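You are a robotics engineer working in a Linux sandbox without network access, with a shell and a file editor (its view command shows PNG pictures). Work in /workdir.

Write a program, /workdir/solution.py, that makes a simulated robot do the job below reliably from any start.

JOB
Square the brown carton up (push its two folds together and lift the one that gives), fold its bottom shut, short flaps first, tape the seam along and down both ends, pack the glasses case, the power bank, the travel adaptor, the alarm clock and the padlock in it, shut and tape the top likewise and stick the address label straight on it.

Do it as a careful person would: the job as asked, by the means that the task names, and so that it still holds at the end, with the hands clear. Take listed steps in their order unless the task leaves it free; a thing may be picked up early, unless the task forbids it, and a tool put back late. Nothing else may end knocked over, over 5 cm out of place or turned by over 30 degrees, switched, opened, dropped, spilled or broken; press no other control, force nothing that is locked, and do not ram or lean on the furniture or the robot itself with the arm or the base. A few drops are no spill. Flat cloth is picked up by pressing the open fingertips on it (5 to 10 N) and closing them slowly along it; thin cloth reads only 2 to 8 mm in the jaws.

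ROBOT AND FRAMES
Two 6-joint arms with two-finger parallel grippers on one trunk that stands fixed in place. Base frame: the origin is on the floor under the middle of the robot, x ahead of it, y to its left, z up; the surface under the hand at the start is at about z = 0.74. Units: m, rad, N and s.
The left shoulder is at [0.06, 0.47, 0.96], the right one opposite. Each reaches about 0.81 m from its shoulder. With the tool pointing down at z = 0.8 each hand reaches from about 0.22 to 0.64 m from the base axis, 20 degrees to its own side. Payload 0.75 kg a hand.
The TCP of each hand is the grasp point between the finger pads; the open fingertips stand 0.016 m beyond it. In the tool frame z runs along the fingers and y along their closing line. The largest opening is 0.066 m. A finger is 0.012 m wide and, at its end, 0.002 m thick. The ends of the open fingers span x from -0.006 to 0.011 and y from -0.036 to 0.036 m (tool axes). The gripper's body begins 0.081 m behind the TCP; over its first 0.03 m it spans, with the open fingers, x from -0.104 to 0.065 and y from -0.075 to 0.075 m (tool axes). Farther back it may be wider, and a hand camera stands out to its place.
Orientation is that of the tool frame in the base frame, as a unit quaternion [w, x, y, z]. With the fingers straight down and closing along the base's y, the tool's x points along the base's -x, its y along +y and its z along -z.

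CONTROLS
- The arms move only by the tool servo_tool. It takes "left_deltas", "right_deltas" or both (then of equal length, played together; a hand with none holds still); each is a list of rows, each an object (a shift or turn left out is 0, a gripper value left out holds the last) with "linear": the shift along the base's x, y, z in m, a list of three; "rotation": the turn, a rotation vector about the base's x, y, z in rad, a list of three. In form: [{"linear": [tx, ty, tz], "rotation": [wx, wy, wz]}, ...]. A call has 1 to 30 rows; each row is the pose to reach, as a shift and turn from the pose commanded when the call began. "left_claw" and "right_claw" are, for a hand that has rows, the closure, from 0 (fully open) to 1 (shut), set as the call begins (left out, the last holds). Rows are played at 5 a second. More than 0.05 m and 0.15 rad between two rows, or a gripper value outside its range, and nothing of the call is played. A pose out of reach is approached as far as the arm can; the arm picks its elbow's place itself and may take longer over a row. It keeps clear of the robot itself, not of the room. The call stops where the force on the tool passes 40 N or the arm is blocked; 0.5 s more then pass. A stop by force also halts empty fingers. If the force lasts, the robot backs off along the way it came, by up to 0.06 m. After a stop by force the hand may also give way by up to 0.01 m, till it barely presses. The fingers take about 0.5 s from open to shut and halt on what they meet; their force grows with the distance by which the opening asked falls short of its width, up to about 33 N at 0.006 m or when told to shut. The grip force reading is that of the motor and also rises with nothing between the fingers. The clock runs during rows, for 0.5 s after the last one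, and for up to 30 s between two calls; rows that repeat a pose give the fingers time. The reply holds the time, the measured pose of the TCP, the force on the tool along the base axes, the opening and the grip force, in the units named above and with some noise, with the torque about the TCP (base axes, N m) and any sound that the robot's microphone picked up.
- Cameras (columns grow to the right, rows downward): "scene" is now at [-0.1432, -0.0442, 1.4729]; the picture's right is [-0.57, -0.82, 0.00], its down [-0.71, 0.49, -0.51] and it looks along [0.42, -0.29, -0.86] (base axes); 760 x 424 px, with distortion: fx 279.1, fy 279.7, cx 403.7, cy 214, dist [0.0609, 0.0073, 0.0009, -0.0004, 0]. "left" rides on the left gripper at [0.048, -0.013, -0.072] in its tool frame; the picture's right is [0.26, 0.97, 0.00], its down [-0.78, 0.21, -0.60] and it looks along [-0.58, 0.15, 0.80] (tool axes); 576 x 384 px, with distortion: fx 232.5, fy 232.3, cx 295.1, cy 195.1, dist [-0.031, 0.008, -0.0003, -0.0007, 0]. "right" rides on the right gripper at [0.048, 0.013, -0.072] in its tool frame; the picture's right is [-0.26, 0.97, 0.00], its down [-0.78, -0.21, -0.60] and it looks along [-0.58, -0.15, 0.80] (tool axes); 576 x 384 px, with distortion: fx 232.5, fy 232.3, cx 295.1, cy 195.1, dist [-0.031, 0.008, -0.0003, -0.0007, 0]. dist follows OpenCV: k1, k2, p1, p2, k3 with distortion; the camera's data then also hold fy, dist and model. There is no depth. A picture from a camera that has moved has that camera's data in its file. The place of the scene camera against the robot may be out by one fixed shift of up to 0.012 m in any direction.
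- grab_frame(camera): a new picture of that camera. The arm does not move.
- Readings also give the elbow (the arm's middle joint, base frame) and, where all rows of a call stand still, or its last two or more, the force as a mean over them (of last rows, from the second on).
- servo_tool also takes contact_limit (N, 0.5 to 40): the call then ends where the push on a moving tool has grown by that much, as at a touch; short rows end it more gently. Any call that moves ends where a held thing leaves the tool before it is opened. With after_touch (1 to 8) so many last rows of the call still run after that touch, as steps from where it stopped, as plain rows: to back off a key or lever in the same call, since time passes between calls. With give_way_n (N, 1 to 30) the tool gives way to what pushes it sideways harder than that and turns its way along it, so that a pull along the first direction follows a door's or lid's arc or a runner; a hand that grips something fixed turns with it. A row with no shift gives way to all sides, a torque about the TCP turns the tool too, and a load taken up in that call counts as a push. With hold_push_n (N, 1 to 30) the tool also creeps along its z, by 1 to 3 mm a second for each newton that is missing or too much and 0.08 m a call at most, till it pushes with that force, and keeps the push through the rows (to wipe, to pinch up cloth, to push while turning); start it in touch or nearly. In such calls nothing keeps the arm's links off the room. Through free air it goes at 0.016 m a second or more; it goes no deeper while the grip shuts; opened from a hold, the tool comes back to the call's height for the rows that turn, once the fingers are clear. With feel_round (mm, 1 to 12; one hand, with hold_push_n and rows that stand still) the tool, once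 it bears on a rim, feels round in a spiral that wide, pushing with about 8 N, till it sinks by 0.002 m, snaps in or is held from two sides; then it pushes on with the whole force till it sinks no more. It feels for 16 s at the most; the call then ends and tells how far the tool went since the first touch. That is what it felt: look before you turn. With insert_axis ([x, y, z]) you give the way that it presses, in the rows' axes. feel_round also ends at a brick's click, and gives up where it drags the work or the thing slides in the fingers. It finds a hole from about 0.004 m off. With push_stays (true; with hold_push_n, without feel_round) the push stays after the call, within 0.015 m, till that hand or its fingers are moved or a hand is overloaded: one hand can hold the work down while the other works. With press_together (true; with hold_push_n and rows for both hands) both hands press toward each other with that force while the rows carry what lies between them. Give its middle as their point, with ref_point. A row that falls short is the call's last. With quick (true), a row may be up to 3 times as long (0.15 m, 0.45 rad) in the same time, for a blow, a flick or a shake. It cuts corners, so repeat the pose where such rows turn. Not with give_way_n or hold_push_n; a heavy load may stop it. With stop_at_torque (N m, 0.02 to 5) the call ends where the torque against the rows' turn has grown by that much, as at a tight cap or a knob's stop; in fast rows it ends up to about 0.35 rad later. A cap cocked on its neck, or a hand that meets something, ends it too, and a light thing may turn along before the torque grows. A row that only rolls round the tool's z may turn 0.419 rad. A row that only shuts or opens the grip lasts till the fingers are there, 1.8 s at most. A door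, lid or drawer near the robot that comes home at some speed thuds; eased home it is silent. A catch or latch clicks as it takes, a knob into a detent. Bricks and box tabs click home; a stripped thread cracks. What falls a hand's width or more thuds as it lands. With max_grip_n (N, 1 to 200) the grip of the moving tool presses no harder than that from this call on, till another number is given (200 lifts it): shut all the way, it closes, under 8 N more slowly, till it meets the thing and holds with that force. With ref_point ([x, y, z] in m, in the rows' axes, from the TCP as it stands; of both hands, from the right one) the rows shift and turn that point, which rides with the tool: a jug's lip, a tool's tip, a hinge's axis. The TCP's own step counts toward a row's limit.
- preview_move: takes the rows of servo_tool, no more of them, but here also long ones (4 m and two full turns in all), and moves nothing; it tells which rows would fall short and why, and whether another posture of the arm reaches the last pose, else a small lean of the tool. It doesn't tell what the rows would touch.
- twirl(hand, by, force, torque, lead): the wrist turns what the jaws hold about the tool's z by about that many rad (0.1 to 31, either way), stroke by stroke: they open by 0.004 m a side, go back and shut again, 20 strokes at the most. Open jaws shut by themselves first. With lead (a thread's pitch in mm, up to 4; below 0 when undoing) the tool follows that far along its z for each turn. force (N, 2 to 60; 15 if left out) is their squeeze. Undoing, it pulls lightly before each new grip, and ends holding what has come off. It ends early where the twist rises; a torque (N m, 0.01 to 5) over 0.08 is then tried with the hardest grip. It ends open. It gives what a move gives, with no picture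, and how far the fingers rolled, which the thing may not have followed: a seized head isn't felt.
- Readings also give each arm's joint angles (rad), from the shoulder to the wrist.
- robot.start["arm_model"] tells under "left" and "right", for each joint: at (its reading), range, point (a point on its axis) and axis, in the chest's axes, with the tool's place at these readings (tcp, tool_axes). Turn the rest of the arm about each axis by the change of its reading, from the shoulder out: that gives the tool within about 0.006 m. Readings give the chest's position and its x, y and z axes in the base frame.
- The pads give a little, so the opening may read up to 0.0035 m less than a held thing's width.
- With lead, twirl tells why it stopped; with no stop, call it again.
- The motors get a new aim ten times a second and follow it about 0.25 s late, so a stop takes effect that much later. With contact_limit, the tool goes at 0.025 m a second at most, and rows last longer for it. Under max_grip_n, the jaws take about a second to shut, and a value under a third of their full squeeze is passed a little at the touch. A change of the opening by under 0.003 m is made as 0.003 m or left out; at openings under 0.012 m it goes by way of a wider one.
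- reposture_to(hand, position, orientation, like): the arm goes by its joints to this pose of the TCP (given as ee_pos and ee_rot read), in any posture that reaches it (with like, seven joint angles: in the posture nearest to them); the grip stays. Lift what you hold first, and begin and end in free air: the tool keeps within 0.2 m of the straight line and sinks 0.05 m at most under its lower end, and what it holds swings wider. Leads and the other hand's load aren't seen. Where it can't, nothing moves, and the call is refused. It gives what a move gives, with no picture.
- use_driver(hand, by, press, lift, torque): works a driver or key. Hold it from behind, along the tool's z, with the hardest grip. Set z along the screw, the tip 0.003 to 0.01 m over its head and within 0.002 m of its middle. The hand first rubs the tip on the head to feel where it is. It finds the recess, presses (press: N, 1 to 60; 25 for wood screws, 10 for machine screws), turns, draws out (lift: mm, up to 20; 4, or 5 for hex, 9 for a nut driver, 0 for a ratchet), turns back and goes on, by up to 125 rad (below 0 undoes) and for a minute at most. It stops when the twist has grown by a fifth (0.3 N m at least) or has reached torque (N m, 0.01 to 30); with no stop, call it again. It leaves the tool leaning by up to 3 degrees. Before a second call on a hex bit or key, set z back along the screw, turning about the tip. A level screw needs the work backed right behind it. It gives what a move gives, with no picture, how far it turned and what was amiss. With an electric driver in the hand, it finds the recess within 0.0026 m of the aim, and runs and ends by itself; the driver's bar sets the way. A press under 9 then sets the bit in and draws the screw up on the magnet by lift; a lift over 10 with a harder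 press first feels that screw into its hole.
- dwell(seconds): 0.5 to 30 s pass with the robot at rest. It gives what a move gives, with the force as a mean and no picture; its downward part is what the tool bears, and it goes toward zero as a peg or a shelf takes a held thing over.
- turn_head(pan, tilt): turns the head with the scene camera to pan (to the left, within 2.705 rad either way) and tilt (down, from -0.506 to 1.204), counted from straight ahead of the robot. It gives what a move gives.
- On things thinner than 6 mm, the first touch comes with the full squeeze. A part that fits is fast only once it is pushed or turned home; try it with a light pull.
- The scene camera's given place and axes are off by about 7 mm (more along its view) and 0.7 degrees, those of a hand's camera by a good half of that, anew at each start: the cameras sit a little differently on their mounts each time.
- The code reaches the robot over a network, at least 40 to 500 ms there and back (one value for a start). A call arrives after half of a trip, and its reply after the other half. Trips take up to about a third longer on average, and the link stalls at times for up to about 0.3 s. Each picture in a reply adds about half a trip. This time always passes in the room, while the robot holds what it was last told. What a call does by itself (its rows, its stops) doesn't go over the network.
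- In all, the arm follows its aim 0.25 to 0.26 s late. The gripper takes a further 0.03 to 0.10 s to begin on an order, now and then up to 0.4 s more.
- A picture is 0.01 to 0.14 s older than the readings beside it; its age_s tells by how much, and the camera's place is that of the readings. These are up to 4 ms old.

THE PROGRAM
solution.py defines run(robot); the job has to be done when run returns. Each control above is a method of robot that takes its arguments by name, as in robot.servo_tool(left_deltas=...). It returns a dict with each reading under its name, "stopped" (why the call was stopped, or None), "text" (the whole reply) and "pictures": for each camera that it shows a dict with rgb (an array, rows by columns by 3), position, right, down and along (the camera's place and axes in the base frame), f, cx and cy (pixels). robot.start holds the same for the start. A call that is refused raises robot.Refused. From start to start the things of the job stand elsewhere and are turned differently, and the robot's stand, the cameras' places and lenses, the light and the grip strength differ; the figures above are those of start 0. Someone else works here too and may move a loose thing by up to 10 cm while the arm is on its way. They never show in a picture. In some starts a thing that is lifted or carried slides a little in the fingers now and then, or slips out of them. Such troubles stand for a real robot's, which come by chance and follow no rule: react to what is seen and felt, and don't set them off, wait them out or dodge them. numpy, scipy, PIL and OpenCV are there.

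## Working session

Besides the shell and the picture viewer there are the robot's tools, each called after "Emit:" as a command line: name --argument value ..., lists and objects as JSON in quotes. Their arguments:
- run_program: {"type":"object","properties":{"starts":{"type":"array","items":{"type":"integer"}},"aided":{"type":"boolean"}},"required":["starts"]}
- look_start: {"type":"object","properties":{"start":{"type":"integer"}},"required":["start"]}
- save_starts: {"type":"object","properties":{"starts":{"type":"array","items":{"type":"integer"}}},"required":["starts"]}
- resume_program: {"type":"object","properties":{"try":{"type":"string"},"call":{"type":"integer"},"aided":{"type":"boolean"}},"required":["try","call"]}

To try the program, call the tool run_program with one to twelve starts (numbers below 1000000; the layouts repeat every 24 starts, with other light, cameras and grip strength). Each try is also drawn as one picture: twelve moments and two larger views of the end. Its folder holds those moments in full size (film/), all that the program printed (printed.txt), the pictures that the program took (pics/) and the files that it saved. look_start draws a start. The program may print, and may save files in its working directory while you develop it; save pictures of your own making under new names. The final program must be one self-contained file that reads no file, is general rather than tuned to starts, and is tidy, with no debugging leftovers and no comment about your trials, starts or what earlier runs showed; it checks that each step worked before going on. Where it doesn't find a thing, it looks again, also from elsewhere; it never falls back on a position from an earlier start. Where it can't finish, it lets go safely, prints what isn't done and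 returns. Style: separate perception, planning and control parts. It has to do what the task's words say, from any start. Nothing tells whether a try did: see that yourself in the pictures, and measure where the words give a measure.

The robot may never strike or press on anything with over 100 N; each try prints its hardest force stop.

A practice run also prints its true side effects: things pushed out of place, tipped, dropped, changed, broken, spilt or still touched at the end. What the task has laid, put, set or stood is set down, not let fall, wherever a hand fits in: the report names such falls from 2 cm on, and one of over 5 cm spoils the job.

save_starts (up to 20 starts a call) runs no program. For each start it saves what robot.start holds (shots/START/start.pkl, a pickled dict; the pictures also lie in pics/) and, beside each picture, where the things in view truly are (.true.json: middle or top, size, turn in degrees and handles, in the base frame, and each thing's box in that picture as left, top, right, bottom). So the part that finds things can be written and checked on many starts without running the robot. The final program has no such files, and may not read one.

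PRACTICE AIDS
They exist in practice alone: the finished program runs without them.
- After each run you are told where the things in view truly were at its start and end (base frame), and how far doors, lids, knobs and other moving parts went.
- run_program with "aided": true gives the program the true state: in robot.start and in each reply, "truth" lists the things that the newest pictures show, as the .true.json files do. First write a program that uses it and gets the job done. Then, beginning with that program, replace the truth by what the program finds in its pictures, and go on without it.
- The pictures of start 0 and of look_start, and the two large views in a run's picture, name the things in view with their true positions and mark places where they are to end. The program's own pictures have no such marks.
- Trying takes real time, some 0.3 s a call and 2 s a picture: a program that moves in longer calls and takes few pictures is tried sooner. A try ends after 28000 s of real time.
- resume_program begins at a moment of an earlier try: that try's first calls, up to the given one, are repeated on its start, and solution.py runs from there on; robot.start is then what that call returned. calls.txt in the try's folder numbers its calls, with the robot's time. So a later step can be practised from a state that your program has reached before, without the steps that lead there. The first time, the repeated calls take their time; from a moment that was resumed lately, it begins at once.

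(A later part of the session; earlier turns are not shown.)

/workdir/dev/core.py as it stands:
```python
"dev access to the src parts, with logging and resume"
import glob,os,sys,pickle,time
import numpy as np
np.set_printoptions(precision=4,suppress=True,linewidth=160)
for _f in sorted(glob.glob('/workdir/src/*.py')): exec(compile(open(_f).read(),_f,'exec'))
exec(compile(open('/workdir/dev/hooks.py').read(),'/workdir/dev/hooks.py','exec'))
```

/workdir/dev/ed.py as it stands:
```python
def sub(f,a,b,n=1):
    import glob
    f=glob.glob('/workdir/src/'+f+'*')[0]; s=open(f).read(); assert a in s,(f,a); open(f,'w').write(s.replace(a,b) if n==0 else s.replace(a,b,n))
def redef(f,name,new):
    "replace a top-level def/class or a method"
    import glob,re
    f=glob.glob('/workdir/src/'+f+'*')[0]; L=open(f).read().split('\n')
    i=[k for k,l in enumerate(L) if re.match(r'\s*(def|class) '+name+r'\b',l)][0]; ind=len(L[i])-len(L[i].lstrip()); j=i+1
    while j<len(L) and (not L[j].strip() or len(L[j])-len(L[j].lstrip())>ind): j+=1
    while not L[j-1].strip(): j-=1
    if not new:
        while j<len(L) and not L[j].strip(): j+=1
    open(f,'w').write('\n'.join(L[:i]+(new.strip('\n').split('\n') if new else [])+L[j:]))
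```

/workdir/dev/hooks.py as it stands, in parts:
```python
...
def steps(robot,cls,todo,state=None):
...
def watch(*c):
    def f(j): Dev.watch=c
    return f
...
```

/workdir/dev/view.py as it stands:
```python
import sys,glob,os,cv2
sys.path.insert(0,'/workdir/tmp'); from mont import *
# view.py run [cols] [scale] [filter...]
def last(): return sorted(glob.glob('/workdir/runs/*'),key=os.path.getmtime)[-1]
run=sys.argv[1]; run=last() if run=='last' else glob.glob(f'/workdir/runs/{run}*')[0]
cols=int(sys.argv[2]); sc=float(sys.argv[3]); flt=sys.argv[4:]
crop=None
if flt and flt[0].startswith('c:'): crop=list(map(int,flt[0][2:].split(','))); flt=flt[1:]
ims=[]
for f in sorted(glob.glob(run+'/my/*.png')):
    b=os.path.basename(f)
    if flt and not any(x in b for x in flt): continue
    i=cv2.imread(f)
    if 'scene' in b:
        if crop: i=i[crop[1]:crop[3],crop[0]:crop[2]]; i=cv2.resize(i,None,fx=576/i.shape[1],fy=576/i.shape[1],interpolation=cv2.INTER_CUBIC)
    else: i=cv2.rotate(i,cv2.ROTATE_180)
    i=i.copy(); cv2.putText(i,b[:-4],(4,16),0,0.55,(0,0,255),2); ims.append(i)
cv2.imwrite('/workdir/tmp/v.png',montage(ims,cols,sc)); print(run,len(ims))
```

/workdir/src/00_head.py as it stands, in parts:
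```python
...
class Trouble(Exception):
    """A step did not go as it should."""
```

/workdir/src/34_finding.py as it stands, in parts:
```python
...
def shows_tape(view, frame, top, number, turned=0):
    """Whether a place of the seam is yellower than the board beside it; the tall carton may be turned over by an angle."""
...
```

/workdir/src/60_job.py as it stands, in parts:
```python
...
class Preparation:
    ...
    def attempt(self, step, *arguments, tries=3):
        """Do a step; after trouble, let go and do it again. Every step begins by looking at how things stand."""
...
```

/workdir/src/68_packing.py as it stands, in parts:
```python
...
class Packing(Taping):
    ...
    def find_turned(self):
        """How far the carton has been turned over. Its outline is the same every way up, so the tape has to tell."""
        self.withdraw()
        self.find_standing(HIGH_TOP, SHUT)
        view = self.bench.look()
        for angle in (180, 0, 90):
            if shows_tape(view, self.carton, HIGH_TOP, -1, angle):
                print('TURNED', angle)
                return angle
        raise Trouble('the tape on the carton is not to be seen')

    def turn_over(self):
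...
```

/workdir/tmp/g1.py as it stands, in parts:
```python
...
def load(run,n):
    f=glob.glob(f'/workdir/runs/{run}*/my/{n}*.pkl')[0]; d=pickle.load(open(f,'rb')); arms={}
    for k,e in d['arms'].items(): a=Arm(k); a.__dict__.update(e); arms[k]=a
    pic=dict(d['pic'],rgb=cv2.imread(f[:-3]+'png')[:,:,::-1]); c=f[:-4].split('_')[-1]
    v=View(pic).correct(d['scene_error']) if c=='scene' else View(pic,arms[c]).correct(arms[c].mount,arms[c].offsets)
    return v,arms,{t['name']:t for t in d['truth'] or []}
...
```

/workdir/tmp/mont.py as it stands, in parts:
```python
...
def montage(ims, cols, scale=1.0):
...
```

Emit:
resume_program --try "107_start14" --call 469 --aided true

```text
start 14: the program ran to its end; ended at 1189 s after 105 calls; force stops 0; side effects: none; picture: runs/108_start14/film.png
truly, at the start (base frame, m): brown carton middle [0.497, -0.145, 0.742], turned -90.0 degrees; glasses case middle [0.437, 0.213, 0.757], turned -2.0 degrees; brown carton inside top [0.455, -0.145, 0.841], turned -90.0 degrees; power bank middle [0.427, 0.128, 0.751], turned 3.0 degrees; travel adaptor middle [0.559, 0.03, 0.759], turned -88.0 degrees; alarm clock middle [0.487, 0.043, 0.752], turned -95.0 degrees; padlock middle [0.41, 0.307, 0.749], turned -45.0 degrees; address label middle [0.63, 0.168, 0.815], turned -90.0 degrees; brown carton left bottom flap middle [0.403, -0.117, 0.749], turned to 0.0 degrees (shut 90.0, open 0.0); brown carton front bottom flap middle [0.399, -0.145, 0.742], turned to 0.0 degrees (shut 90.0, open 0.0); label feeder middle [0.648, 0.168, 0.777], turned -90.0 degrees; brown carton left wall middle [0.497, -0.117, 0.749], turned to 2.0 degrees (shut 90.0, open 0.0); brown carton back bottom flap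 middle [0.399, -0.34, 0.752], turned to 0.0 degrees (shut 90.0, open 0.0); brown carton right bottom flap middle [0.403, -0.368, 0.745], turned to -0.0 degrees (shut 90.0, open 0.0)
truly, at the end (base frame, m): brown carton middle [0.513, -0.256, 0.79], turned -88.0 degrees; glasses case middle [0.437, 0.213, 0.757], turned -2.0 degrees; power bank middle [0.503, 0.319, 0.751], turned 0.0 degrees; travel adaptor middle [0.613, 0.315, 0.759], turned -153.0 degrees; alarm clock middle [0.44, -0.67, 0.752], turned -97.0 degrees; padlock middle [0.41, 0.307, 0.749], turned -45.0 degrees; address label middle [0.63, 0.168, 0.815], turned -90.0 degrees; brown carton right top flap middle [0.418, -0.384, 0.884], turned to 1.5 degrees (shut 90.0, open 0.0); brown carton back top flap middle [0.315, -0.262, 0.887], turned to 0.9 degrees (shut 90.0, open 0.0)
truly, parts that move: brown carton left bottom flap turns from 90 (shut) to 0 (open) degrees: 0 at the start, 0 to 89.9 on the way, 89.8 at the end; brown carton front bottom flap turns from 90 (shut) to 0 (open) degrees: 0 at the start, 0 to 90.1 on the way, 89.8 at the end; brown carton left wall turns from 90 (shut) to 0 (open) degrees: 2 at the start, 2 to 90.2 on the way, 90.1 at the end; brown carton back bottom flap turns from 90 (shut) to 0 (open) degrees: 0 at the start, 0 to 90.1 on the way, 89.9 at the end; brown carton right bottom flap turns from 90 (shut) to 0 (open) degrees: -0 at the start, -0 to 89.8 on the way, 89.8 at the end; brown carton front top flap turns from 90 (shut) to 0 (open) degrees: 1.2 at the start, 0.2 to 1.2 on the way, 0.2 at the end; brown carton left top flap turns from 90 (shut) to 0 (open) degrees: -0 at the start, -0 to 2.2 on the way, 1.5 at the end; brown carton back wall turns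 from 90 (shut) to 0 (open) degrees: 89.8 at the start, 89.8 to 89.9 on the way, 89.9 at the end
```

```bash
cd /workdir; dev/sum 108; grep -E "^\[(49[0-9]|50[0-9]|51[0-9]) " runs/108*/log.txt | cut -c1-120 | head -40
```

```text
== 108_start14
STEP f 469
STEP turn_over 469
FIT 472 (0.4192, -0.2552, 30.1) [90.  88.9 90.  89.  90.2] 0.82 | T [0.332, -0.307, 0.886] yaw 30.0 tilt 90 frontB=89.9
TURNED 0
FIT 476 (0.4193, -0.2553, 30.1) [90.1 89.7 90.  89.  90.2] 0.81 | T [0.332, -0.307, 0.886] yaw 30.0 tilt 90 frontB=89.9
  T [0.331, -0.307, 0.886] yaw 30.0 tilt 90 leftB=89.8 frontB=89.9 left=90.2 backB=90 frontT=1.1
  T [0.332, -0.307, 0.886] yaw 30.0 tilt 90 leftB=89.8 frontB=89.9 left=90.2 backB=90 frontT=1.1
  T [0.328, -0.3, 0.886] yaw 27.0 tilt 90 leftB=89.8 frontB=89.9 left=90.2 backB=90 frontT=1
  T [0.329, -0.291, 0.886] yaw 24.0 tilt 90 leftB=89.8 frontB=89.9 left=90.2 backB=90 frontT=1
  T [0.33, -0.28, 0.886] yaw 22.0 tilt 90 leftB=89.8 frontB=89.9 left=90.2 backB=90 frontT=1
  T [0.332, -0.27, 0.887] yaw 19.0 tilt 90 leftB=89.8 frontB=89.9 left=90.2 backB=89.9 rightB=89.8 frontT=0.9
  T [0.332, -0.26, 0.888] yaw 16.0 tilt 90 leftB=89.8 frontB=89.9 left=90.2 backB=89.9 rightB=89.8 frontT=0.9
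  T [0.331, -0.252, 0.886] yaw 14.0 tilt 90 leftB=89.8 frontB=89.9 left=90.2 backB=89.9 rightB=89.8 frontT=0.9
  T [0.331, -0.252, 0.886] yaw 14.0 tilt 90 leftB=89.8 frontB=89.9 left=90.2 backB=89.9 rightB=89.8 frontT=0.9
FIT 501 (0.4296, -0.2249, 13.8) [90.1 87.7 89.9 88.3 90.6] 0.92 | T [0.331, -0.252, 0.886] yaw 14.0 tilt 90 rightB=89.8
  T [0.331, -0.252, 0.886] yaw 14.0 tilt 90 leftB=89.8 frontB=89.9 left=90.2 backB=89.9 rightB=89.8 frontT=0.9
  T [0.331, -0.252, 0.887] yaw 13.0 tilt 90 leftB=89.8 frontB=89.9 left=90.2 backB=89.9 rightB=89.8 frontT=0.9
  T [0.335, -0.252, 0.885] yaw 14.0 tilt 78 leftB=89.8 frontB=89.9 left=90.2 backB=89.9 rightB=89.8
  T [0.351, -0.248, 0.863] yaw 12.0 tilt 56 leftB=89.8 frontB=89.9 left=90.2 backB=89.9 rightB=89.8 frontT=0.7 back=89.8
  T [0.384, -0.244, 0.833] yaw 10.0 tilt 31 leftB=89.8 frontB=89.9 left=90.2 backB=89.9 rightB=89.8 back=89.8 backT=1.3
  T  leftB=89.8 frontB=89.9 left=90.2 backB=89.9 rightB=89.8 back=89.8 backT=1.3
  T  leftB=89.8 frontB=89.8 left=90.2 backB=89.9 rightB=89.8 back=89.8 backT=1.3
  T [0.501, -0.249, 0.826] yaw 2.0 tilt 54 leftB=89.8 frontB=89.8 left=90.2 backB=89.9 frontT=0.7 back=89.8 backT=1.3
  T [0.527, -0.251, 0.793] yaw 2.0 tilt 90 leftB=89.8 frontB=89.8 left=90.1 backB=89.9 rightB=89.8 leftT=2.2 back=89.9 backT=0.9 right=90.1 rightT=1.8
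  T [0.513, -0.255, 0.79] yaw 2.0 tilt 90 leftB=89.8 frontB=89.8 left=90.1 rightB=89.8 leftT=1.5 back=89.9 backT=0.9 right=90.1 rightT=1.5
  T [0.513, -0.255, 0.79] yaw 2.0 tilt 90 leftB=89.8 frontB=89.8 left=90.1 rightB=89.8 leftT=1.5 back=89.9 backT=0.9 right=90.1 rightT=1.5
  T [0.513, -0.256, 0.79] yaw 2.0 tilt 90 leftB=89.8 frontB=89.8 left=90.1 rightB=89.8 leftT=1.5 back=89.9 right=90.1 rightT=1.5
FIT 532 (0.4168, -0.2549, 2.1) [89.1 88.  90.  89.7 90.8] 0.78 | T [0.513, -0.256, 0.79] yaw 2.0 tilt 90 backT=0.9 rightT=1.5
turn_over: the tape on the carton is not to be seen
  T [0.513, -0.256, 0.79] yaw 2.0 tilt 90 backT=0.9 rightT=1.5
  T [0.513, -0.256, 0.79] yaw 2.0 tilt 90 rightT=1.5
FIT 547 (0.4169, -0.2549, 2.1) [89.2 88.1 90.  89.6 91. ] 0.79 | T [0.513, -0.256, 0.79] yaw 2.0 tilt 90 backT=0.9 rightT=1.5
turn_over: the tape on the carton is not to be seen
  T [0.513, -0.256, 0.79] yaw 2.0 tilt 90 backT=0.9 rightT=1.5
  T [0.513, -0.256, 0.79] yaw 2.0 tilt 90 rightT=1.5
FIT 562 (0.4169, -0.2549, 2.2) [89.2 88.1 90.  89.7 90.8] 0.77 | T [0.513, -0.256, 0.79] yaw 2.0 tilt 90 backT=0.9 right=90.1 rightT=1.5
turn_over: the tape on the carton is not to be seen
  T [0.513, -0.256, 0.79] yaw 2.0 tilt 90 backT=0.9 right=90.1 rightT=1.5
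  T [0.513, -0.256, 0.79] yaw 2.0 tilt 90 rightT=1.5
FAILED 574 Traceback (most recent call last):
  File "/workdir/dev/hooks.py", line 81, in steps
  File "/workdir/src/60_job.py", line 20, in attempt
  File "/workdir/src/68_packing.py", line 24, in turn_over
  File "/workdir/src/68_packing.py", line 19, in find_turned
core.Trouble: the tape on the carton is not to be seen
[490 t=1071] l p=[ 0.379 -0.099  0.925] e=[ 0 -1  5] re=[0 0 0] f=[ 0  1 -3] op=0.066
[490 t=1071] r p=[ 0.473 -0.373  0.921] e=[-1 -2  1] re=[0 0 0] f=[15 -7 -4] op=0.066
[492 t=1073] l p=[ 0.387 -0.092  0.927] e=[1 0 7] re=[-1  0  0] f=[-9 15  4] op=0.066
[492 t=1073] r p=[ 0.468 -0.37   0.921] e=[-1 -1  1] re=[0 0 0] f=[14 -7 -4] op=0.066
[494 t=1075] l p=[ 0.394 -0.086  0.924] e=[-1 -1  4] re=[ 0 -1  0] f=[-9 14  7] op=0.066
[494 t=1075] r p=[ 0.464 -0.367  0.922] e=[-1 -2  1] re=[0 0 0] f=[12 -7 -5] op=0.066
[496 t=1077] l p=[ 0.394 -0.085  0.924] e=[-1  0  4] re=[-1  0  0] f=[-7  8  4] op=0.066
[496 t=1077] r p=[ 0.464 -0.367  0.922] e=[-1 -2  1] re=[0 0 0] f=[ 5  0 -4] op=0.066
[497 t=1078] l p=[ 0.386 -0.051  0.92 ] e=[-1  0  0] re=[0 0 0] f=[  7 -10  -8] op=0.066
[497 t=1078] r p=[ 0.473 -0.399  0.922] e=[0 0 1] re=[0 0 0] f=[-9  4  1] op=0.066
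[499 t=1086] l p=[0.176 0.614 1.09 ] e=[ 1 -2  1] re=[0 0 0] f=[3 5 5] op=0.066
[500 t=1089] r p=[ 0.175 -0.617  1.09 ] e=[-1 -2  1] re=[0 0 0] f=[ 2 -3  5] op=0.066
[502 t=1095] l p=[ 0.383 -0.05   0.901] e=[-4  0  2] re=[0 0 0] f=[-5 10  4] op=0.066
[503 t=1099] r p=[ 0.472 -0.399  0.9  ] e=[0 0 1] re=[0 0 0] f=[-9  2  1] op=0.066
[504 t=1101] l p=[ 0.394 -0.083  0.902] e=[-1  1  2] re=[0 0 0] f=[-6 10  4] op=0.066
[504 t=1101] r p=[ 0.464 -0.367  0.9  ] e=[ 0 -1  1] re=[0 0 0] f=[12 -3 -6] op=0.066
[506 t=1103] l p=[ 0.395 -0.085  0.903] e=[ 0 -1  3] re=[0 0 0] f=[-9 21  4] op=0.066
[506 t=1103] r p=[ 0.464 -0.368  0.901] e=[-1 -3  2] re=[0 0 0] f=[ 10 -11  -6] op=0.066
[507 t=1104] l p=[ 0.395 -0.085  0.903] e=[ 0 -1  4] re=[0 0 0] f=[-9 20  5] op=0.066
[507 t=1104] r p=[ 0.464 -0.368  0.901] e=[-1 -3  2] re=[0 0 0] f=[ 10 -12  -6] op=0.066
[509 t=1106] l p=[ 0.398 -0.084  0.93 ] e=[3 0 2] re=[ 0 -1  0] f=[ 7 -2 -6] op=0.066
[509 t=1106] r p=[ 0.462 -0.367  0.928] e=[-3 -1  0] re=[0 0 0] f=[  9 -10  -4] op=0.066
[511 t=1109] l p=[ 0.396 -0.089  0.94 ] e=[-1 -1  5] re=[-1  0  0] f=[-8 16  4] op=0.066
[511 t=1109] r p=[ 0.455 -0.37   0.936] e=[-2  1  0] re=[0 0 0] f=[-7 -7  3] op=0.066
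[513 t=1111] l p=[ 0.396 -0.093  0.934] e=[-2 -1  3] re=[0 0 0] f=[-10  18   4] op=0.066
[513 t=1111] r p=[ 0.447 -0.376  0.931] e=[-1  0  0] re=[0 0 0] f=[ 11 -11  -8] op=0.066
[515 t=1113] l p=[ 0.395 -0.098  0.909] e=[-4 -2  3] re=[0 0 0] f=[-10  18   5] op=0.066
[515 t=1113] r p=[ 0.438 -0.383  0.906] e=[0 0 0] re=[0 0 0] f=[ 3 -9  2] op=0.066
[517 t=1116] l p=[ 0.398 -0.101  0.896] e=[-1  0  5] re=[-1  0  0] f=[-9 20  4] op=0.066
[517 t=1116] r p=[ 0.427 -0.388  0.891] e=[-1  0  0] re=[0 0 0] f=[-1 -7  3] op=0.066
[519 t=1118] l p=[ 0.398 -0.108  0.878] e=[ 0 -1  6] re=[-1  0  0] f=[-12  21   5] op=0.066
[519 t=1118] r p=[ 0.419 -0.395  0.872] e=[ 1 -3  0] re=[ 0  0 -1] f=[ 10 -11  -9] op=0.066
```

```bash
cd /workdir; cat > tmp/e.py <<'E'
import sys; sys.path.insert(0,'dev')
from ed import *
sub('68',"""        for angle in (180, 0, 90):
            if shows_tape(view, self.carton, HIGH_TOP, -1, angle):
                print('TURNED', angle)
                return angle
        raise Trouble('the tape on the carton is not to be seen')
""","""        for angle in (0, 90):
            if sum(shows_tape(view, self.carton, HIGH_TOP, number, angle) for number in range(2, 14)) > 4:
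                return angle
        return 180
""")
E
python3 tmp/e.py;  cat > solution.py <<'E'
import sys; sys.path.insert(0,'/workdir/dev')
from core import *
def run(robot): steps(robot,Packing,['turn_over','pack',fin],(108,532))
E
ls runs/108*/st/53*
```

```text
runs/108_start14/st/530.pk
runs/108_start14/st/531.pk
runs/108_start14/st/534.pk
runs/108_start14/st/535.pk
runs/108_start14/st/536.pk
runs/108_start14/st/538.pk
runs/108_start14/st/539.pk
```

```bash
cd /workdir; sed -i 's/(108,532)/(108,531)/' solution.py
```

```text
(no output)
```

Emit:
resume_program --try "108_start14" --call 531 --aided true

```text
start 14: the program ran to its end; ended at 1486 s after 176 calls; force stops 0; side effects: none; picture: runs/109_start14/film.png
truly, at the start (base frame, m): brown carton middle [0.497, -0.145, 0.742], turned -90.0 degrees; glasses case middle [0.437, 0.213, 0.757], turned -2.0 degrees; brown carton inside top [0.455, -0.145, 0.841], turned -90.0 degrees; power bank middle [0.427, 0.128, 0.751], turned 3.0 degrees; travel adaptor middle [0.559, 0.03, 0.759], turned -88.0 degrees; alarm clock middle [0.487, 0.043, 0.752], turned -95.0 degrees; padlock middle [0.41, 0.307, 0.749], turned -45.0 degrees; address label middle [0.63, 0.168, 0.815], turned -90.0 degrees; brown carton left bottom flap middle [0.403, -0.117, 0.749], turned to 0.0 degrees (shut 90.0, open 0.0); brown carton front bottom flap middle [0.399, -0.145, 0.742], turned to 0.0 degrees (shut 90.0, open 0.0); label feeder middle [0.648, 0.168, 0.777], turned -90.0 degrees; brown carton left wall middle [0.497, -0.117, 0.749], turned to 2.0 degrees (shut 90.0, open 0.0); brown carton back bottom flap middle [0.399, -0.34, 0.752], turned to 0.0 degrees (shut 90.0, open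 0.0); brown carton right bottom flap middle [0.403, -0.368, 0.745], turned to -0.0 degrees (shut 90.0, open 0.0)
truly, at the end (base frame, m): brown carton middle [0.518, -0.256, 0.79], turned -89.0 degrees; glasses case middle [0.371, -0.304, 0.764], turned 92.0 degrees; power bank middle [0.466, -0.329, 0.758], turned -91.0 degrees; travel adaptor middle [0.469, -0.246, 0.765], turned -176.0 degrees; padlock middle [0.465, -0.173, 0.756], turned 2.0 degrees; address label middle [0.63, 0.168, 0.815], turned -90.0 degrees; brown carton right top flap middle [0.421, -0.383, 0.884], turned to 1.4 degrees (shut 90.0, open 0.0); brown carton back top flap middle [0.318, -0.259, 0.888], turned to -1.1 degrees (shut 90.0, open 0.0)
truly, parts that move: brown carton left bottom flap turns from 90 (shut) to 0 (open) degrees: 0 at the start, 0 to 89.8 on the way, 89.8 at the end; brown carton front bottom flap turns from 90 (shut) to 0 (open) degrees: 0 at the start, 0 to 89.9 on the way, 89.8 at the end; brown carton left wall turns from 90 (shut) to 0 (open) degrees: 2 at the start, 2 to 90.2 on the way, 90.1 at the end; brown carton back bottom flap turns from 90 (shut) to 0 (open) degrees: 0 at the start, 0 to 90 on the way, 89.8 at the end; brown carton right bottom flap turns from 90 (shut) to 0 (open) degrees: -0 at the start, -0 to 89.8 on the way, 89.8 at the end; brown carton right wall turns from 90 (shut) to 0 (open) degrees: 90.2 at the start, 90.1 to 90.2 on the way, 90.1 at the end; brown carton left top flap turns from 90 (shut) to 0 (open) degrees: -0 at the start, -0 to 2.2 on the way, 1.4 at the end; brown carton front top flap turns from 90 (shut) to 0 (open) degrees: 1.1 at the start, -2.3 to 1.1 on the way, -1.4 at the end
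```

```bash
cd /workdir; dev/sum 109 . 130;  python3 dev/view.py 109 1 1 c:300,100,560,300 707
```

```text
== 109_start14
STEP turn_over 531
FIT 534 (0.4166, -0.2550, 2.3) [89.1 88.  90.1 89.7 90.9] 0.77 | T [0.513, -0.256, 0.79] yaw 2.0 tilt 90 backT=0.9 rightT=1.5
STEP pack 535
FIT 538 (0.4169, -0.2562, 1.9) [89.9 -0.2  1.4  2.2  2.6] 0.67 | T [0.513, -0.256, 0.79] yaw 2.0 tilt 90 backT=0.9 rightT=1.5
FIT 558 (0.4150, -0.2555, 2.3) [90.1 -1.3  1.6  2.5  2.6] 0.67 | T [0.511, -0.254, 0.79] yaw 2.0 tilt 90 backT=-0.6 rightT=1.4
MOVE power bank left (180, 90, 0) (0.3800, 0.0000, 0.0)
FIT 577 (0.4150, -0.2555, 2.3) [90.1 -1.4  1.5  2.5  2.6] 0.67 | T [0.511, -0.254, 0.79] yaw 2.0 tilt 90 backT=-0.6 rightT=1.4
FIT 596 (0.4191, -0.2563, 2.1) [89.8 -1.5  1.3  1.3  2.7] 0.75 | T [0.515, -0.256, 0.79] yaw 2.0 tilt 90 backT=-0.6 rightT=1.4
MOVE travel adaptor left (0, 90, 0) (0.3600, 0.0200, 30.0)
FIT 615 (0.4191, -0.2564, 2.1) [89.8 -1.5  1.4  1.3  2.7] 0.74 | T [0.515, -0.256, 0.79] yaw 2.0 tilt 90 backT=-0.6 rightT=1.4
FIT 635 (0.4205, -0.2559, 1.9) [89.8 -1.4  1.3  0.4  2.6] 0.78 | T [0.517, -0.256, 0.79] yaw 2.0 tilt 90 backT=-0.6 rightT=1.4
MOVE padlock left (0, 90, 0) (0.3600, 0.0200, 30.0)
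FIT 652 (0.4205, -0.2559, 1.9) [89.8 -1.5  1.3  0.4  2.6] 0.78 | T [0.517, -0.256, 0.79] yaw 2.0 tilt 90 backT=-0.6 rightT=1.4
FIT 672 (0.4216, -0.2551, 1.4) [89.8 -1.4  1.   0.3  2.6] 0.8 | T [0.518, -0.256, 0.79] yaw 1.0 tilt 90 backT=-0.6 rightT=1.4
MOVE glasses case left (0, 90, 0) (0.3600, 0.0200, 270.0)
FIT 689 (0.4216, -0.2551, 1.4) [89.8 -1.4  1.   0.3  2.5] 0.8 | T [0.518, -0.256, 0.79] yaw 1.0 tilt 90 backT=-0.6 rightT=1.4
STEP fin 704
  T [0.518, -0.256, 0.79] yaw 1.0 tilt 90 backT=-1.1 rightT=1.4
DONE 707
/workdir/runs/109_start14 1
```

View /workdir/tmp/v.png

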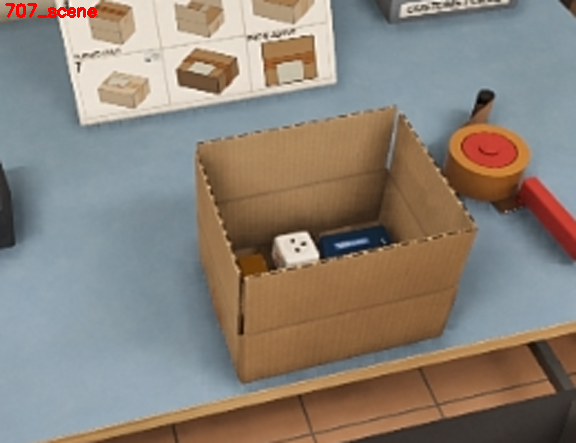

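```bash
cd /workdir
cat > solution.py <<'E'
import sys; sys.path.insert(0,'/workdir/dev')
from core import *
def fold(j): j.attempt(j.fold_flaps,LOW_TOP,'shut top',tries=1)
def tape(j): j.attempt(j.tape_shut,LOW_TOP,'tape top',tries=1)
def run(robot): steps(robot,Packing,[fold,watch('scene'),tape,fin],(109,707))
E
```

```text
(no output)
```

Emit:
resume_program --try "109_start14" --call 707 --aided true

```text
start 14: the program ran to its end; ended at 1473 s after 16 calls; force stops 3, the hardest at 46 N; side effects: none; picture: runs/110_start14/film.png
truly, at the start (base frame, m): brown carton middle [0.497, -0.145, 0.742], turned -90.0 degrees; glasses case middle [0.437, 0.213, 0.757], turned -2.0 degrees; brown carton inside top [0.455, -0.145, 0.841], turned -90.0 degrees; power bank middle [0.427, 0.128, 0.751], turned 3.0 degrees; travel adaptor middle [0.559, 0.03, 0.759], turned -88.0 degrees; alarm clock middle [0.487, 0.043, 0.752], turned -95.0 degrees; padlock middle [0.41, 0.307, 0.749], turned -45.0 degrees; address label middle [0.63, 0.168, 0.815], turned -90.0 degrees; brown carton left bottom flap middle [0.403, -0.117, 0.749], turned to 0.0 degrees (shut 90.0, open 0.0); brown carton front bottom flap middle [0.399, -0.145, 0.742], turned to 0.0 degrees (shut 90.0, open 0.0); label feeder middle [0.648, 0.168, 0.777], turned -90.0 degrees; brown carton left wall middle [0.497, -0.117, 0.749], turned to 2.0 degrees (shut 90.0, open 0.0); brown carton back bottom flap middle [0.399, -0.34, 0.752], turned to 0.0 degrees (shut 90.0, open 0.0); brown carton right bottom flap middle [0.403, -0.368, 0.745], turned to -0.0 degrees (shut 90.0, open 0.0)
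truly, at the end (base frame, m): brown carton middle [0.509, -0.274, 0.79], turned -88.0 degrees; glasses case middle [0.439, 0.182, 0.757], turned -2.0 degrees; power bank middle [0.378, -0.002, 0.751], turned 6.0 degrees; travel adaptor middle [0.343, 0.049, 0.768], turned -175.0 degrees; alarm clock middle [0.431, -0.683, 0.752], turned -119.0 degrees; padlock middle [0.41, 0.307, 0.749], turned -45.0 degrees; address label middle [0.63, 0.168, 0.815], turned -90.0 degrees; brown carton right top flap middle [0.414, -0.402, 0.884], turned to 1.4 degrees (shut 90.0, open 0.0); brown carton back top flap middle [0.311, -0.279, 0.887], turned to 0.9 degrees (shut 90.0, open 0.0); brown carton right wall middle [0.414, -0.403, 0.79], turned to 90.1 degrees (shut 90.0, open 0.0)
truly, parts that move: brown carton left bottom flap turns from 90 (shut) to 0 (open) degrees: 0 at the start, 0 to 89.8 on the way, 89.8 at the end; brown carton front bottom flap turns from 90 (shut) to 0 (open) degrees: 0 at the start, 0 to 89.8 on the way, 89.8 at the end; brown carton left wall turns from 90 (shut) to 0 (open) degrees: 2 at the start, 2 to 90.1 on the way, 90.1 at the end; brown carton back bottom flap turns from 90 (shut) to 0 (open) degrees: 0 at the start, 0 to 89.9 on the way, 89.9 at the end; brown carton right bottom flap turns from 90 (shut) to 0 (open) degrees: -0 at the start, -0 to 89.8 on the way, 89.8 at the end; brown carton right top flap turns from 90 (shut) to 0 (open) degrees: 1.5 at the start, 1.4 to 1.5 on the way, 1.4 at the end; brown carton back top flap turns from 90 (shut) to 0 (open) degrees: 0.9 at the start, 0.9 to 0.9 on the way, 0.9 at the end; brown carton right wall turns from 90 (shut) to 0 (open) degrees: 90.1 at the start, 90.1 to 90.1 on the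 way, 90.1 at the end
```

```bash
cd /workdir; for r in 086 087 088 089; do echo "== $r"; cat runs/$r*/solution.py | cut -c1-260; done; python3 - <<'E'
import pickle,sys
sys.path.insert(0,'dev')
from core import *
L=pickle.load(open('tmp/layouts.pk','rb'))
for n in range(24): print(n,L[n]['label'],L[n]['gun'],end=' | ' if n%2==0 else '\n')
E
```

```text
== 086
import sys; sys.path.insert(0,'/workdir/dev')
from core import *
def run(robot):
    r=begin(robot,(85,302)); L,R=r.left,r.right
    box=Frame(0.454,-0.247,27); top=0.9365
    def H(u,z,pitch): return tip_at(box.at(0,u,top+z),box.tool(-90,pitch,90))
    r.move(left=shifted(L.aim,vec(-0.08,0,0.1)))
    r.travel('right',tip_at(box.at(-0.13,0.0,top+0.07),box.tool(20,40,0)),claw=0)
    r.move(left=H(0.03,0.125,20),speed=0.1); see(r,'right','label')
    for u,z,p in ((0.025,0.08,20),(0.032,0.055,24),(0.04,0.03,32),(0.046,0.006,42)):
        r.move(left=H(u,z,p),speed=0.03); see(r,'right','label')
    r.grip('left',0.88,5); see(r,'right','label')
    for u,z in ((0.06,0.008),(0.08,0.01),(0.12,0.03)):
        r.move(left=H(u,z,42),speed=0.03); see(r,'right','label')
    see(r,'scene','label')
== 087
import sys; sys.path.insert(0,'/workdir/dev')
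from core import *
def run(robot):
    r=begin(robot,(85,302)); L,R=r.left,r.right
    box=Frame(0.454,-0.247,27); top=0.9365
    def H(u,z,pitch): return tip_at(box.at(0,u+0.045,top+z),box.tool(-90,pitch,90))
    r.move(left=shifted(L.aim,vec(-0.08,0,0.1)))
    r.travel('right',tip_at(box.at(-0.13,0.0,top+0.07),box.tool(20,40,0)),claw=0)
    r.travel('left',H(0.03,0.125,15),then=[H(0.046,0.006,42)]); see(r,'right','label')
    for u,z,p in ((0.025,0.08,18),(0.032,0.055,24),(0.04,0.03,32),(0.046,0.006,42)):
        r.move(left=H(u,z,p),speed=0.03); see(r,'right','label')
    r.grip('left',0.88,5); see(r,'right','label')
    for u,z in ((0.06,0.008),(0.08,0.01),(0.12,0.03)):
        r.move(left=H(u,z,42),speed=0.03); see(r,'right','label')
    see(r,'scene','label')
== 088
import sys; sys.path.insert(0,'/workdir/dev')
from core import *
def run(robot):
    r=begin(robot,(87,314)); L,R=r.left,r.right
    lab=Frame(0.442,-0.202,27); top=0.9365; r.blocks['carton']=Block(Frame(0.412,-0.276,40),(-.102,.102),(-.13,.13),(0,0.938))
    def H(u,z,pitch): return tip_at(lab.at(0,u,top+z),lab.tool(-90,pitch,90))
    def P(u,z): return tip_at(lab.at(0,u,top+z),lab.tool(90,45,0))
    r.travel('right',P(-0.05,0.04),then=[P(0,0)],claw=0.3)
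    r.move(right=P(-0.02,0.003),speed=0.05); R.push=-Z*6; r.move(right=P(-0.02,0.001),speed=0.01); see(r,'right','label')
    r.move(right=P(0.005,0.001),speed=0.02); see(r,'right','label'); R.push=-Z*10
    r.grip('left',0.88,5); r.hold()
    p=L.aim
    for u,z in ((0.01,0),(0.02,0),(0.03,0.0),(0.045,0.003),(0.07,0.02)):
        r.move(left=shifted(p,lab.U*u+Z*z),speed=0.02); see(r,'right','label')
    see(r,'scene','label')
== 089
import sys; sys.path.insert(0,'/workdir/dev')
from core import *
ITEM={'glasses case':(0.14,0.052,0.034,0),'power bank':(0.092,0.048,0.022,0),'travel adaptor':(0.048,0.048,0.038,0),'alarm clock':(0.056,0.054,0.025,0),'padlock':(0.064,0.038,0.018,90)}
def fr(name):
    t=Dev.truth[name]; f=Frame(*t['centre'][:2],t['yaw']+ITEM[name][3]); return f.moved(w=-0.013) if name=='padlock' else f
def blk(name,f): l,w,h,_=ITEM[name]; return Block(f,(-l/2,l/2),(-w/2,w/2),(0,0.74+h))
def G(f,y,pitch): R=f.tool(y,pitch); return f.at(0,0,0.761)-R[:,0]*0.0037,R
def pick(r,k,name,prefer=None):
    f=fr(name); opts=[]
    for y in (0,180)+((90,-90) if 'adaptor' in name else ()):
        for pitch in (90,75,60,45,105,120):
            g=G(f,y,pitch); s,path=best_postures(k,[shifted(g,Z*0.06),g],r.arms[k].posture)
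            if s>0.03: opts.append((abs(pitch-90)*20+(abs(path[0][5]) if prefer is None else abs(wrap(f.yaw+y-prefer))),y,pitch))
    _,y,pitch=min(opts); g=G(f,y,pitch); print(name,k,y,pitch)
    r.travel(k,shifted(g,Z*0.06),then=[g],claw=0); r.move(speed=0.05,**{k:g}); r.grip(k,1,6,max_grip_n=200); r.blocks.pop(name,None)
    l,w,h,_=ITEM[name]; r.arms[k].held=np.array([np.r_[g[1].T@(f.at(a,0,0.74+h/2)-g[0]),0.025] for a in (-l/2+0.02,0,l/2-0.02)])
    r.move(speed=0.08,**{k:shifted(g,Z*0.06)}); return f,y,pitch
def upright():
    l,r=Dev.truth['brown carton left wall'],Dev.truth['brown carton right wall']; a,b=vec(*l['centre']),vec(*r['centre']); return Frame(*((a+b)/2)[:2],heading(a-b)-90)
def stow(r,name,lane,u,side,tilt):
    see(r,'scene',name); box=upright(); print(box); r.blocks['carton']=Block(box,(-.102,.102),(-.13,.13),(0,0.94)); fl=0.7475
    R=turn(-box.U,15*lane)@turn(box.W,tilt*side)@box.tool(-90*side,90)
    z=0.0275+ITEM[name][0]/4*sin(tilt); ent=box.at(lane*0.024,side*(0.02+0.09*sin(tilt)),fl); p=box.at(lane*0.046,u,fl+z)-R[:,0]*0.0037
    r.travel('right',(ent+Z*0.245,R),then=[(p,R)])
    r.move(right=(ent+Z*0.075,R)); r.move(right=[(p+Z*0.04,R),(p,R)],speed=0.06); see(r,'right',name); r.grip('right',0,5); r.right.held=np.zeros((0,4))
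    r.move(right=[(p-R[:,2]*0.035,R),(ent+Z*0.08,R)],speed=0.08); r.move(right=(ent+Z*0.225,R)); see(r,'right',name)
def run(robot):
    r=begin(robot,(83,318)); L,R=r.left,r.right
    r.blocks['carton']=Block(upright(),(-.102,.102),(-.13,.13),(0,0.94)); r.blocks['feeder']=Block(Frame(0.63,0.168,0),(-.065,.08),(-.06,.06),(0,0.817))
    r.blocks['card']=Block(Frame(0.75,-0.3,0),(-.03,.1),(-.2,.2),(0,1.0)); r.blocks['gun']=Block(Frame(0.524,-0.472,8),(-.15,.155),(-.06,.065),(0,0.8))
    for n in ITEM: r.blocks[n]=blk(n,fr(n))
    r.travel('right',HOME['right'])
    for name,lane,u,side,tilt in (('power bank',1,-0.07,-1,8),('travel adaptor',1,0.008,1,0),('padlock',1,0.072,1,10),('glasses case',-1,-0.042,-1,0),('alarm clock',-1,0.07,1,10)):
        f,y,pitch=pick(r,'left',name); spot=Frame(0.335,0.025,0)
        spot=max((Frame(0.335,0.025,a) for a in (0,180)),key=lambda s:min(0.2,best_postures('left',[G(s,y,pitch)])[0])-0.001*abs(wrap(s.yaw-f.yaw)))
        g=G(spot,y,pitch); r.travel('left',shifted(g,Z*0.04),then=[g]); r.move(left=g,speed=0.05); r.grip('left',0); L.held=np.zeros((0,4)); r.move(left=shifted(g,Z*0.06)); r.blocks[name]=blk(name,spot)
        r.travel('left',HOME['left']); 
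        c=spot.moved(w=0.013) if name=='padlock' else spot; Dev.truth[name].update(centre=[c.x,c.y,0],yaw=spot.yaw-ITEM[name][3]); see(r,'scene',name)
        pick(r,'right',name,prefer=0 if side>0 else 180); stow(r,name,lane,u,side,tilt)
    r.travel('right',HOME['right']); see(r,'scene',*ITEM)
0 (0.5450, 0.0130, -17.0) (0.5192, -0.7576, 18.6) | 1 (0.5440, -0.0490, 6.0) (0.4974, -0.8039, 11.2)
2 (0.5980, 0.0520, -32.0) (0.5595, -0.7725, 20.7) | 3 (0.6240, -0.1250, -8.0) (0.5103, -0.7503, 6.4)
4 (0.5710, 0.0170, 3.0) (0.4481, -0.7572, -20.9) | 5 (0.5590, -0.0180, 15.0) (0.4858, -0.7642, 21.4)
6 (0.6290, 0.0530, 22.0) (0.5117, -0.6453, -19.9) | 7 (0.6400, 0.1000, 25.0) (0.5789, -0.7118, -21.1)
8 (0.5110, 0.2000, 1.0) (0.5451, -0.6534, 14.3) | 9 (0.6520, 0.1120, -31.0) (0.5484, -0.6946, -19.4)
10 (0.6300, 0.0680, 0.0) (0.5408, -0.6831, 5.6) | 11 (0.6340, 0.2110, -7.0) (0.6617, -0.5484, -19.0)
12 (0.6200, -0.0680, 9.0) (0.5930, -0.7497, 5.6) | 13 (0.5650, 0.0060, 2.0) (0.5665, -0.7320, -14.2)
14 (0.6300, 0.1680, 0.0) (0.5178, -0.5854, 4.1) | 15 (0.5800, 0.0170, 0.0) (0.4831, -0.7327, 4.0)
16 (0.6460, 0.0860, 4.0) (0.5009, -0.6272, -3.2) | 17 (0.6300, 0.0670, 0.0) (0.5047, -0.6521, 3.9)
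18 (0.5330, 0.0550, -1.0) (0.6143, -0.6346, -6.4) | 19 (0.5630, 0.0280, 13.0) (0.4289, -0.6765, -0.5)
20 (0.6560, 0.1110, -30.0) (0.5133, -0.6488, -8.0) | 21 (0.5800, 0.0180, 0.0) (0.4695, -0.7150, 4.3)
22 (0.5870, 0.0030, -8.0) (0.5389, -0.7383, 4.1) | 23 (0.6160, -0.0530, 9.0) (0.5107, -0.7492, 23.6)
```

```bash
cd /workdir; cat runs/085*/solution.py | cut -c1-260; grep -h "  T" runs/085*/log.txt runs/087*/log.txt runs/088*/log.txt | sed 's/.*|//' | cut -c1-200; python3 - <<'E'
import sys,glob,cv2
sys.path.insert(0,'tmp'); from mont import *
ims=[]
for r in ('085','087','088'):
    for f in sorted(glob.glob(f'runs/{r}*/my/*.png')):
        i=cv2.imread(f)
        if 'scene' in f: continue
        i=cv2.rotate(i,cv2.ROTATE_180).copy(); cv2.putText(i,r+f[-14:-4],(4,16),0,0.55,(0,0,255),2); ims.append(i)
print(len(ims)); cv2.imwrite('tmp/v.png',montage(ims,5,0.5))
E
```

```text
import sys; sys.path.insert(0,'/workdir/dev')
from core import *
def run(robot):
    r=begin(robot,(79,283)); L,R=r.left,r.right
    box=Frame(0.454,-0.247,27); lab=Frame(0.63,0.168,0)
    r.blocks['carton']=Block(box,(-.102,.102),(-.13,.13),(0,0.938)); r.blocks['feeder']=Block(lab,(-.065,.08),(-.06,.06),(0,0.817))
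    r.blocks['items']=Block(Frame(0.45,0.2,0),(-.1,.1),(-.15,.17),(0,0.775)); r.blocks['card']=Block(Frame(0.75,-0.3,0),(-.03,.1),(-.2,.2),(0,1.0))
    rep=r.call('preview_move',left_deltas=[{'linear':[0,0,0]}]); print(rep['text']); print(L.commanded[0])
    r.travel('right',HOME['right'])
    T=lab.tool(0,18,90); g=tip_at(lab.at(-0.047,0,0.8155),T)
    r.travel('left',shifted(g,vec(-0.04,0,0.035)),then=[g],claw=0.5); see(r,'left','label')
    r.move(left=[shifted(g,vec(-0.035,0,0.003)),g],speed=0.04); see(r,'left','label')
    r.grip('left',1,6,max_grip_n=200); see(r,'left','label')
    for d in ((0,0,0.01),(0,0,0.03),(0.005,0,0.06),(0.01,0,0.1),(0,0,0.15)):
        r.move(left=shifted(g,vec(*d)),speed=0.03); see(r,'left','label','feeder')
    see(r,'scene','label')
 carton [0.366, -0.292, 0.886] yaw -63.0 tilt 90; label [0.63, 0.168, 0.815] yaw -90.0 tilt 0; feeder [0.648, 0.168, 0.777] yaw -90.0 tilt 0
 carton [0.366, -0.292, 0.886] yaw -63.0 tilt 90; label [0.63, 0.168, 0.815] yaw -90.0 tilt 0; feeder [0.648, 0.168, 0.777] yaw -90.0 tilt 0
 carton [0.366, -0.292, 0.886] yaw -63.0 tilt 90; label [0.63, 0.167, 0.82] yaw -90.0 tilt 0; feeder [0.648, 0.167, 0.777] yaw -90.0 tilt 0
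 carton [0.366, -0.292, 0.886] yaw -63.0 tilt 90; label [0.631, 0.168, 0.824] yaw -90.0 tilt 5; feeder [0.648, 0.167, 0.777] yaw -90.0 tilt 0
 carton [0.366, -0.292, 0.886] yaw -63.0 tilt 90; label [0.629, 0.17, 0.833] yaw -90.0 tilt 18; feeder [0.648, 0.168, 0.777] yaw -90.0 tilt 0
 carton [0.366, -0.292, 0.886] yaw -63.0 tilt 90; label [0.626, 0.168, 0.848] yaw -90.0 tilt 35; feeder [0.648, 0.168, 0.777] yaw -90.0 tilt 0
 carton [0.366, -0.292, 0.886] yaw -63.0 tilt 90; label [0.627, 0.169, 0.883] yaw -90.0 tilt 39; feeder [0.648, 0.168, 0.777] yaw -90.0 tilt 0
 carton [0.366, -0.292, 0.886] yaw -63.0 tilt 90; label [0.619, 0.17, 0.934] yaw -90.0 tilt 39; feeder [0.648, 0.168, 0.777] yaw -90.0 tilt 0
 carton [0.366, -0.292, 0.886] yaw -63.0 tilt 90; label [0.619, 0.17, 0.934] yaw -90.0 tilt 39; feeder [0.648, 0.168, 0.777] yaw -90.0 tilt 0
 carton [0.337, -0.342, 0.886] yaw -50.0 tilt 90; label [0.444, -0.203, 1.036] yaw -152.0 tilt 41
 carton [0.337, -0.342, 0.886] yaw -50.0 tilt 90; label [0.447, -0.209, 0.994] yaw -152.0 tilt 38
 carton [0.337, -0.342, 0.886] yaw -50.0 tilt 90; label [0.444, -0.205, 0.971] yaw -152.0 tilt 36
 carton [0.337, -0.342, 0.886] yaw -50.0 tilt 90; label [0.445, -0.204, 0.96] yaw -152.0 tilt 22
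 carton [0.335, -0.34, 0.886] yaw -50.0 tilt 90; label [0.442, -0.202, 0.95] yaw -152.0 tilt 0
 carton [0.335, -0.34, 0.886] yaw -50.0 tilt 90; label [0.442, -0.2, 0.948] yaw -153.0 tilt 0
 carton [0.337, -0.333, 0.886] yaw -47.0 tilt 90; label [0.437, -0.188, 0.945] yaw -150.0 tilt 0
 carton [0.34, -0.319, 0.886] yaw -43.0 tilt 90; label [0.43, -0.167, 0.946] yaw -146.0 tilt 0
 carton [0.336, -0.282, 0.886] yaw -38.0 tilt 90; label [0.414, -0.126, 0.957] yaw -141.0 tilt 16
 carton [0.336, -0.282, 0.886] yaw -38.0 tilt 90; label [0.414, -0.126, 0.957] yaw -141.0 tilt 16
 carton [0.335, -0.34, 0.886] yaw -50.0 tilt 90; label [0.443, -0.202, 0.95] yaw -152.0 tilt 0
 carton [0.335, -0.34, 0.886] yaw -50.0 tilt 90; label [0.443, -0.202, 0.951] yaw -152.0 tilt 0
 carton [0.335, -0.338, 0.886] yaw -49.0 tilt 90; label [0.44, -0.196, 0.943] yaw -152.0 tilt 0
 carton [0.335, -0.338, 0.886] yaw -50.0 tilt 90; label [0.44, -0.195, 0.94] yaw -152.0 tilt 0
 carton [0.335, -0.338, 0.887] yaw -50.0 tilt 90; label [0.44, -0.195, 0.937] yaw -152.0 tilt 0
 carton [0.335, -0.338, 0.887] yaw -50.0 tilt 90; label [0.44, -0.195, 0.937] yaw -152.0 tilt 0
 carton [0.335, -0.338, 0.887] yaw -50.0 tilt 90; label [0.439, -0.195, 0.937] yaw -152.0 tilt 0
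 carton [0.335, -0.338, 0.887] yaw -50.0 tilt 90; label [0.439, -0.195, 0.937] yaw -152.0 tilt 0
24
```

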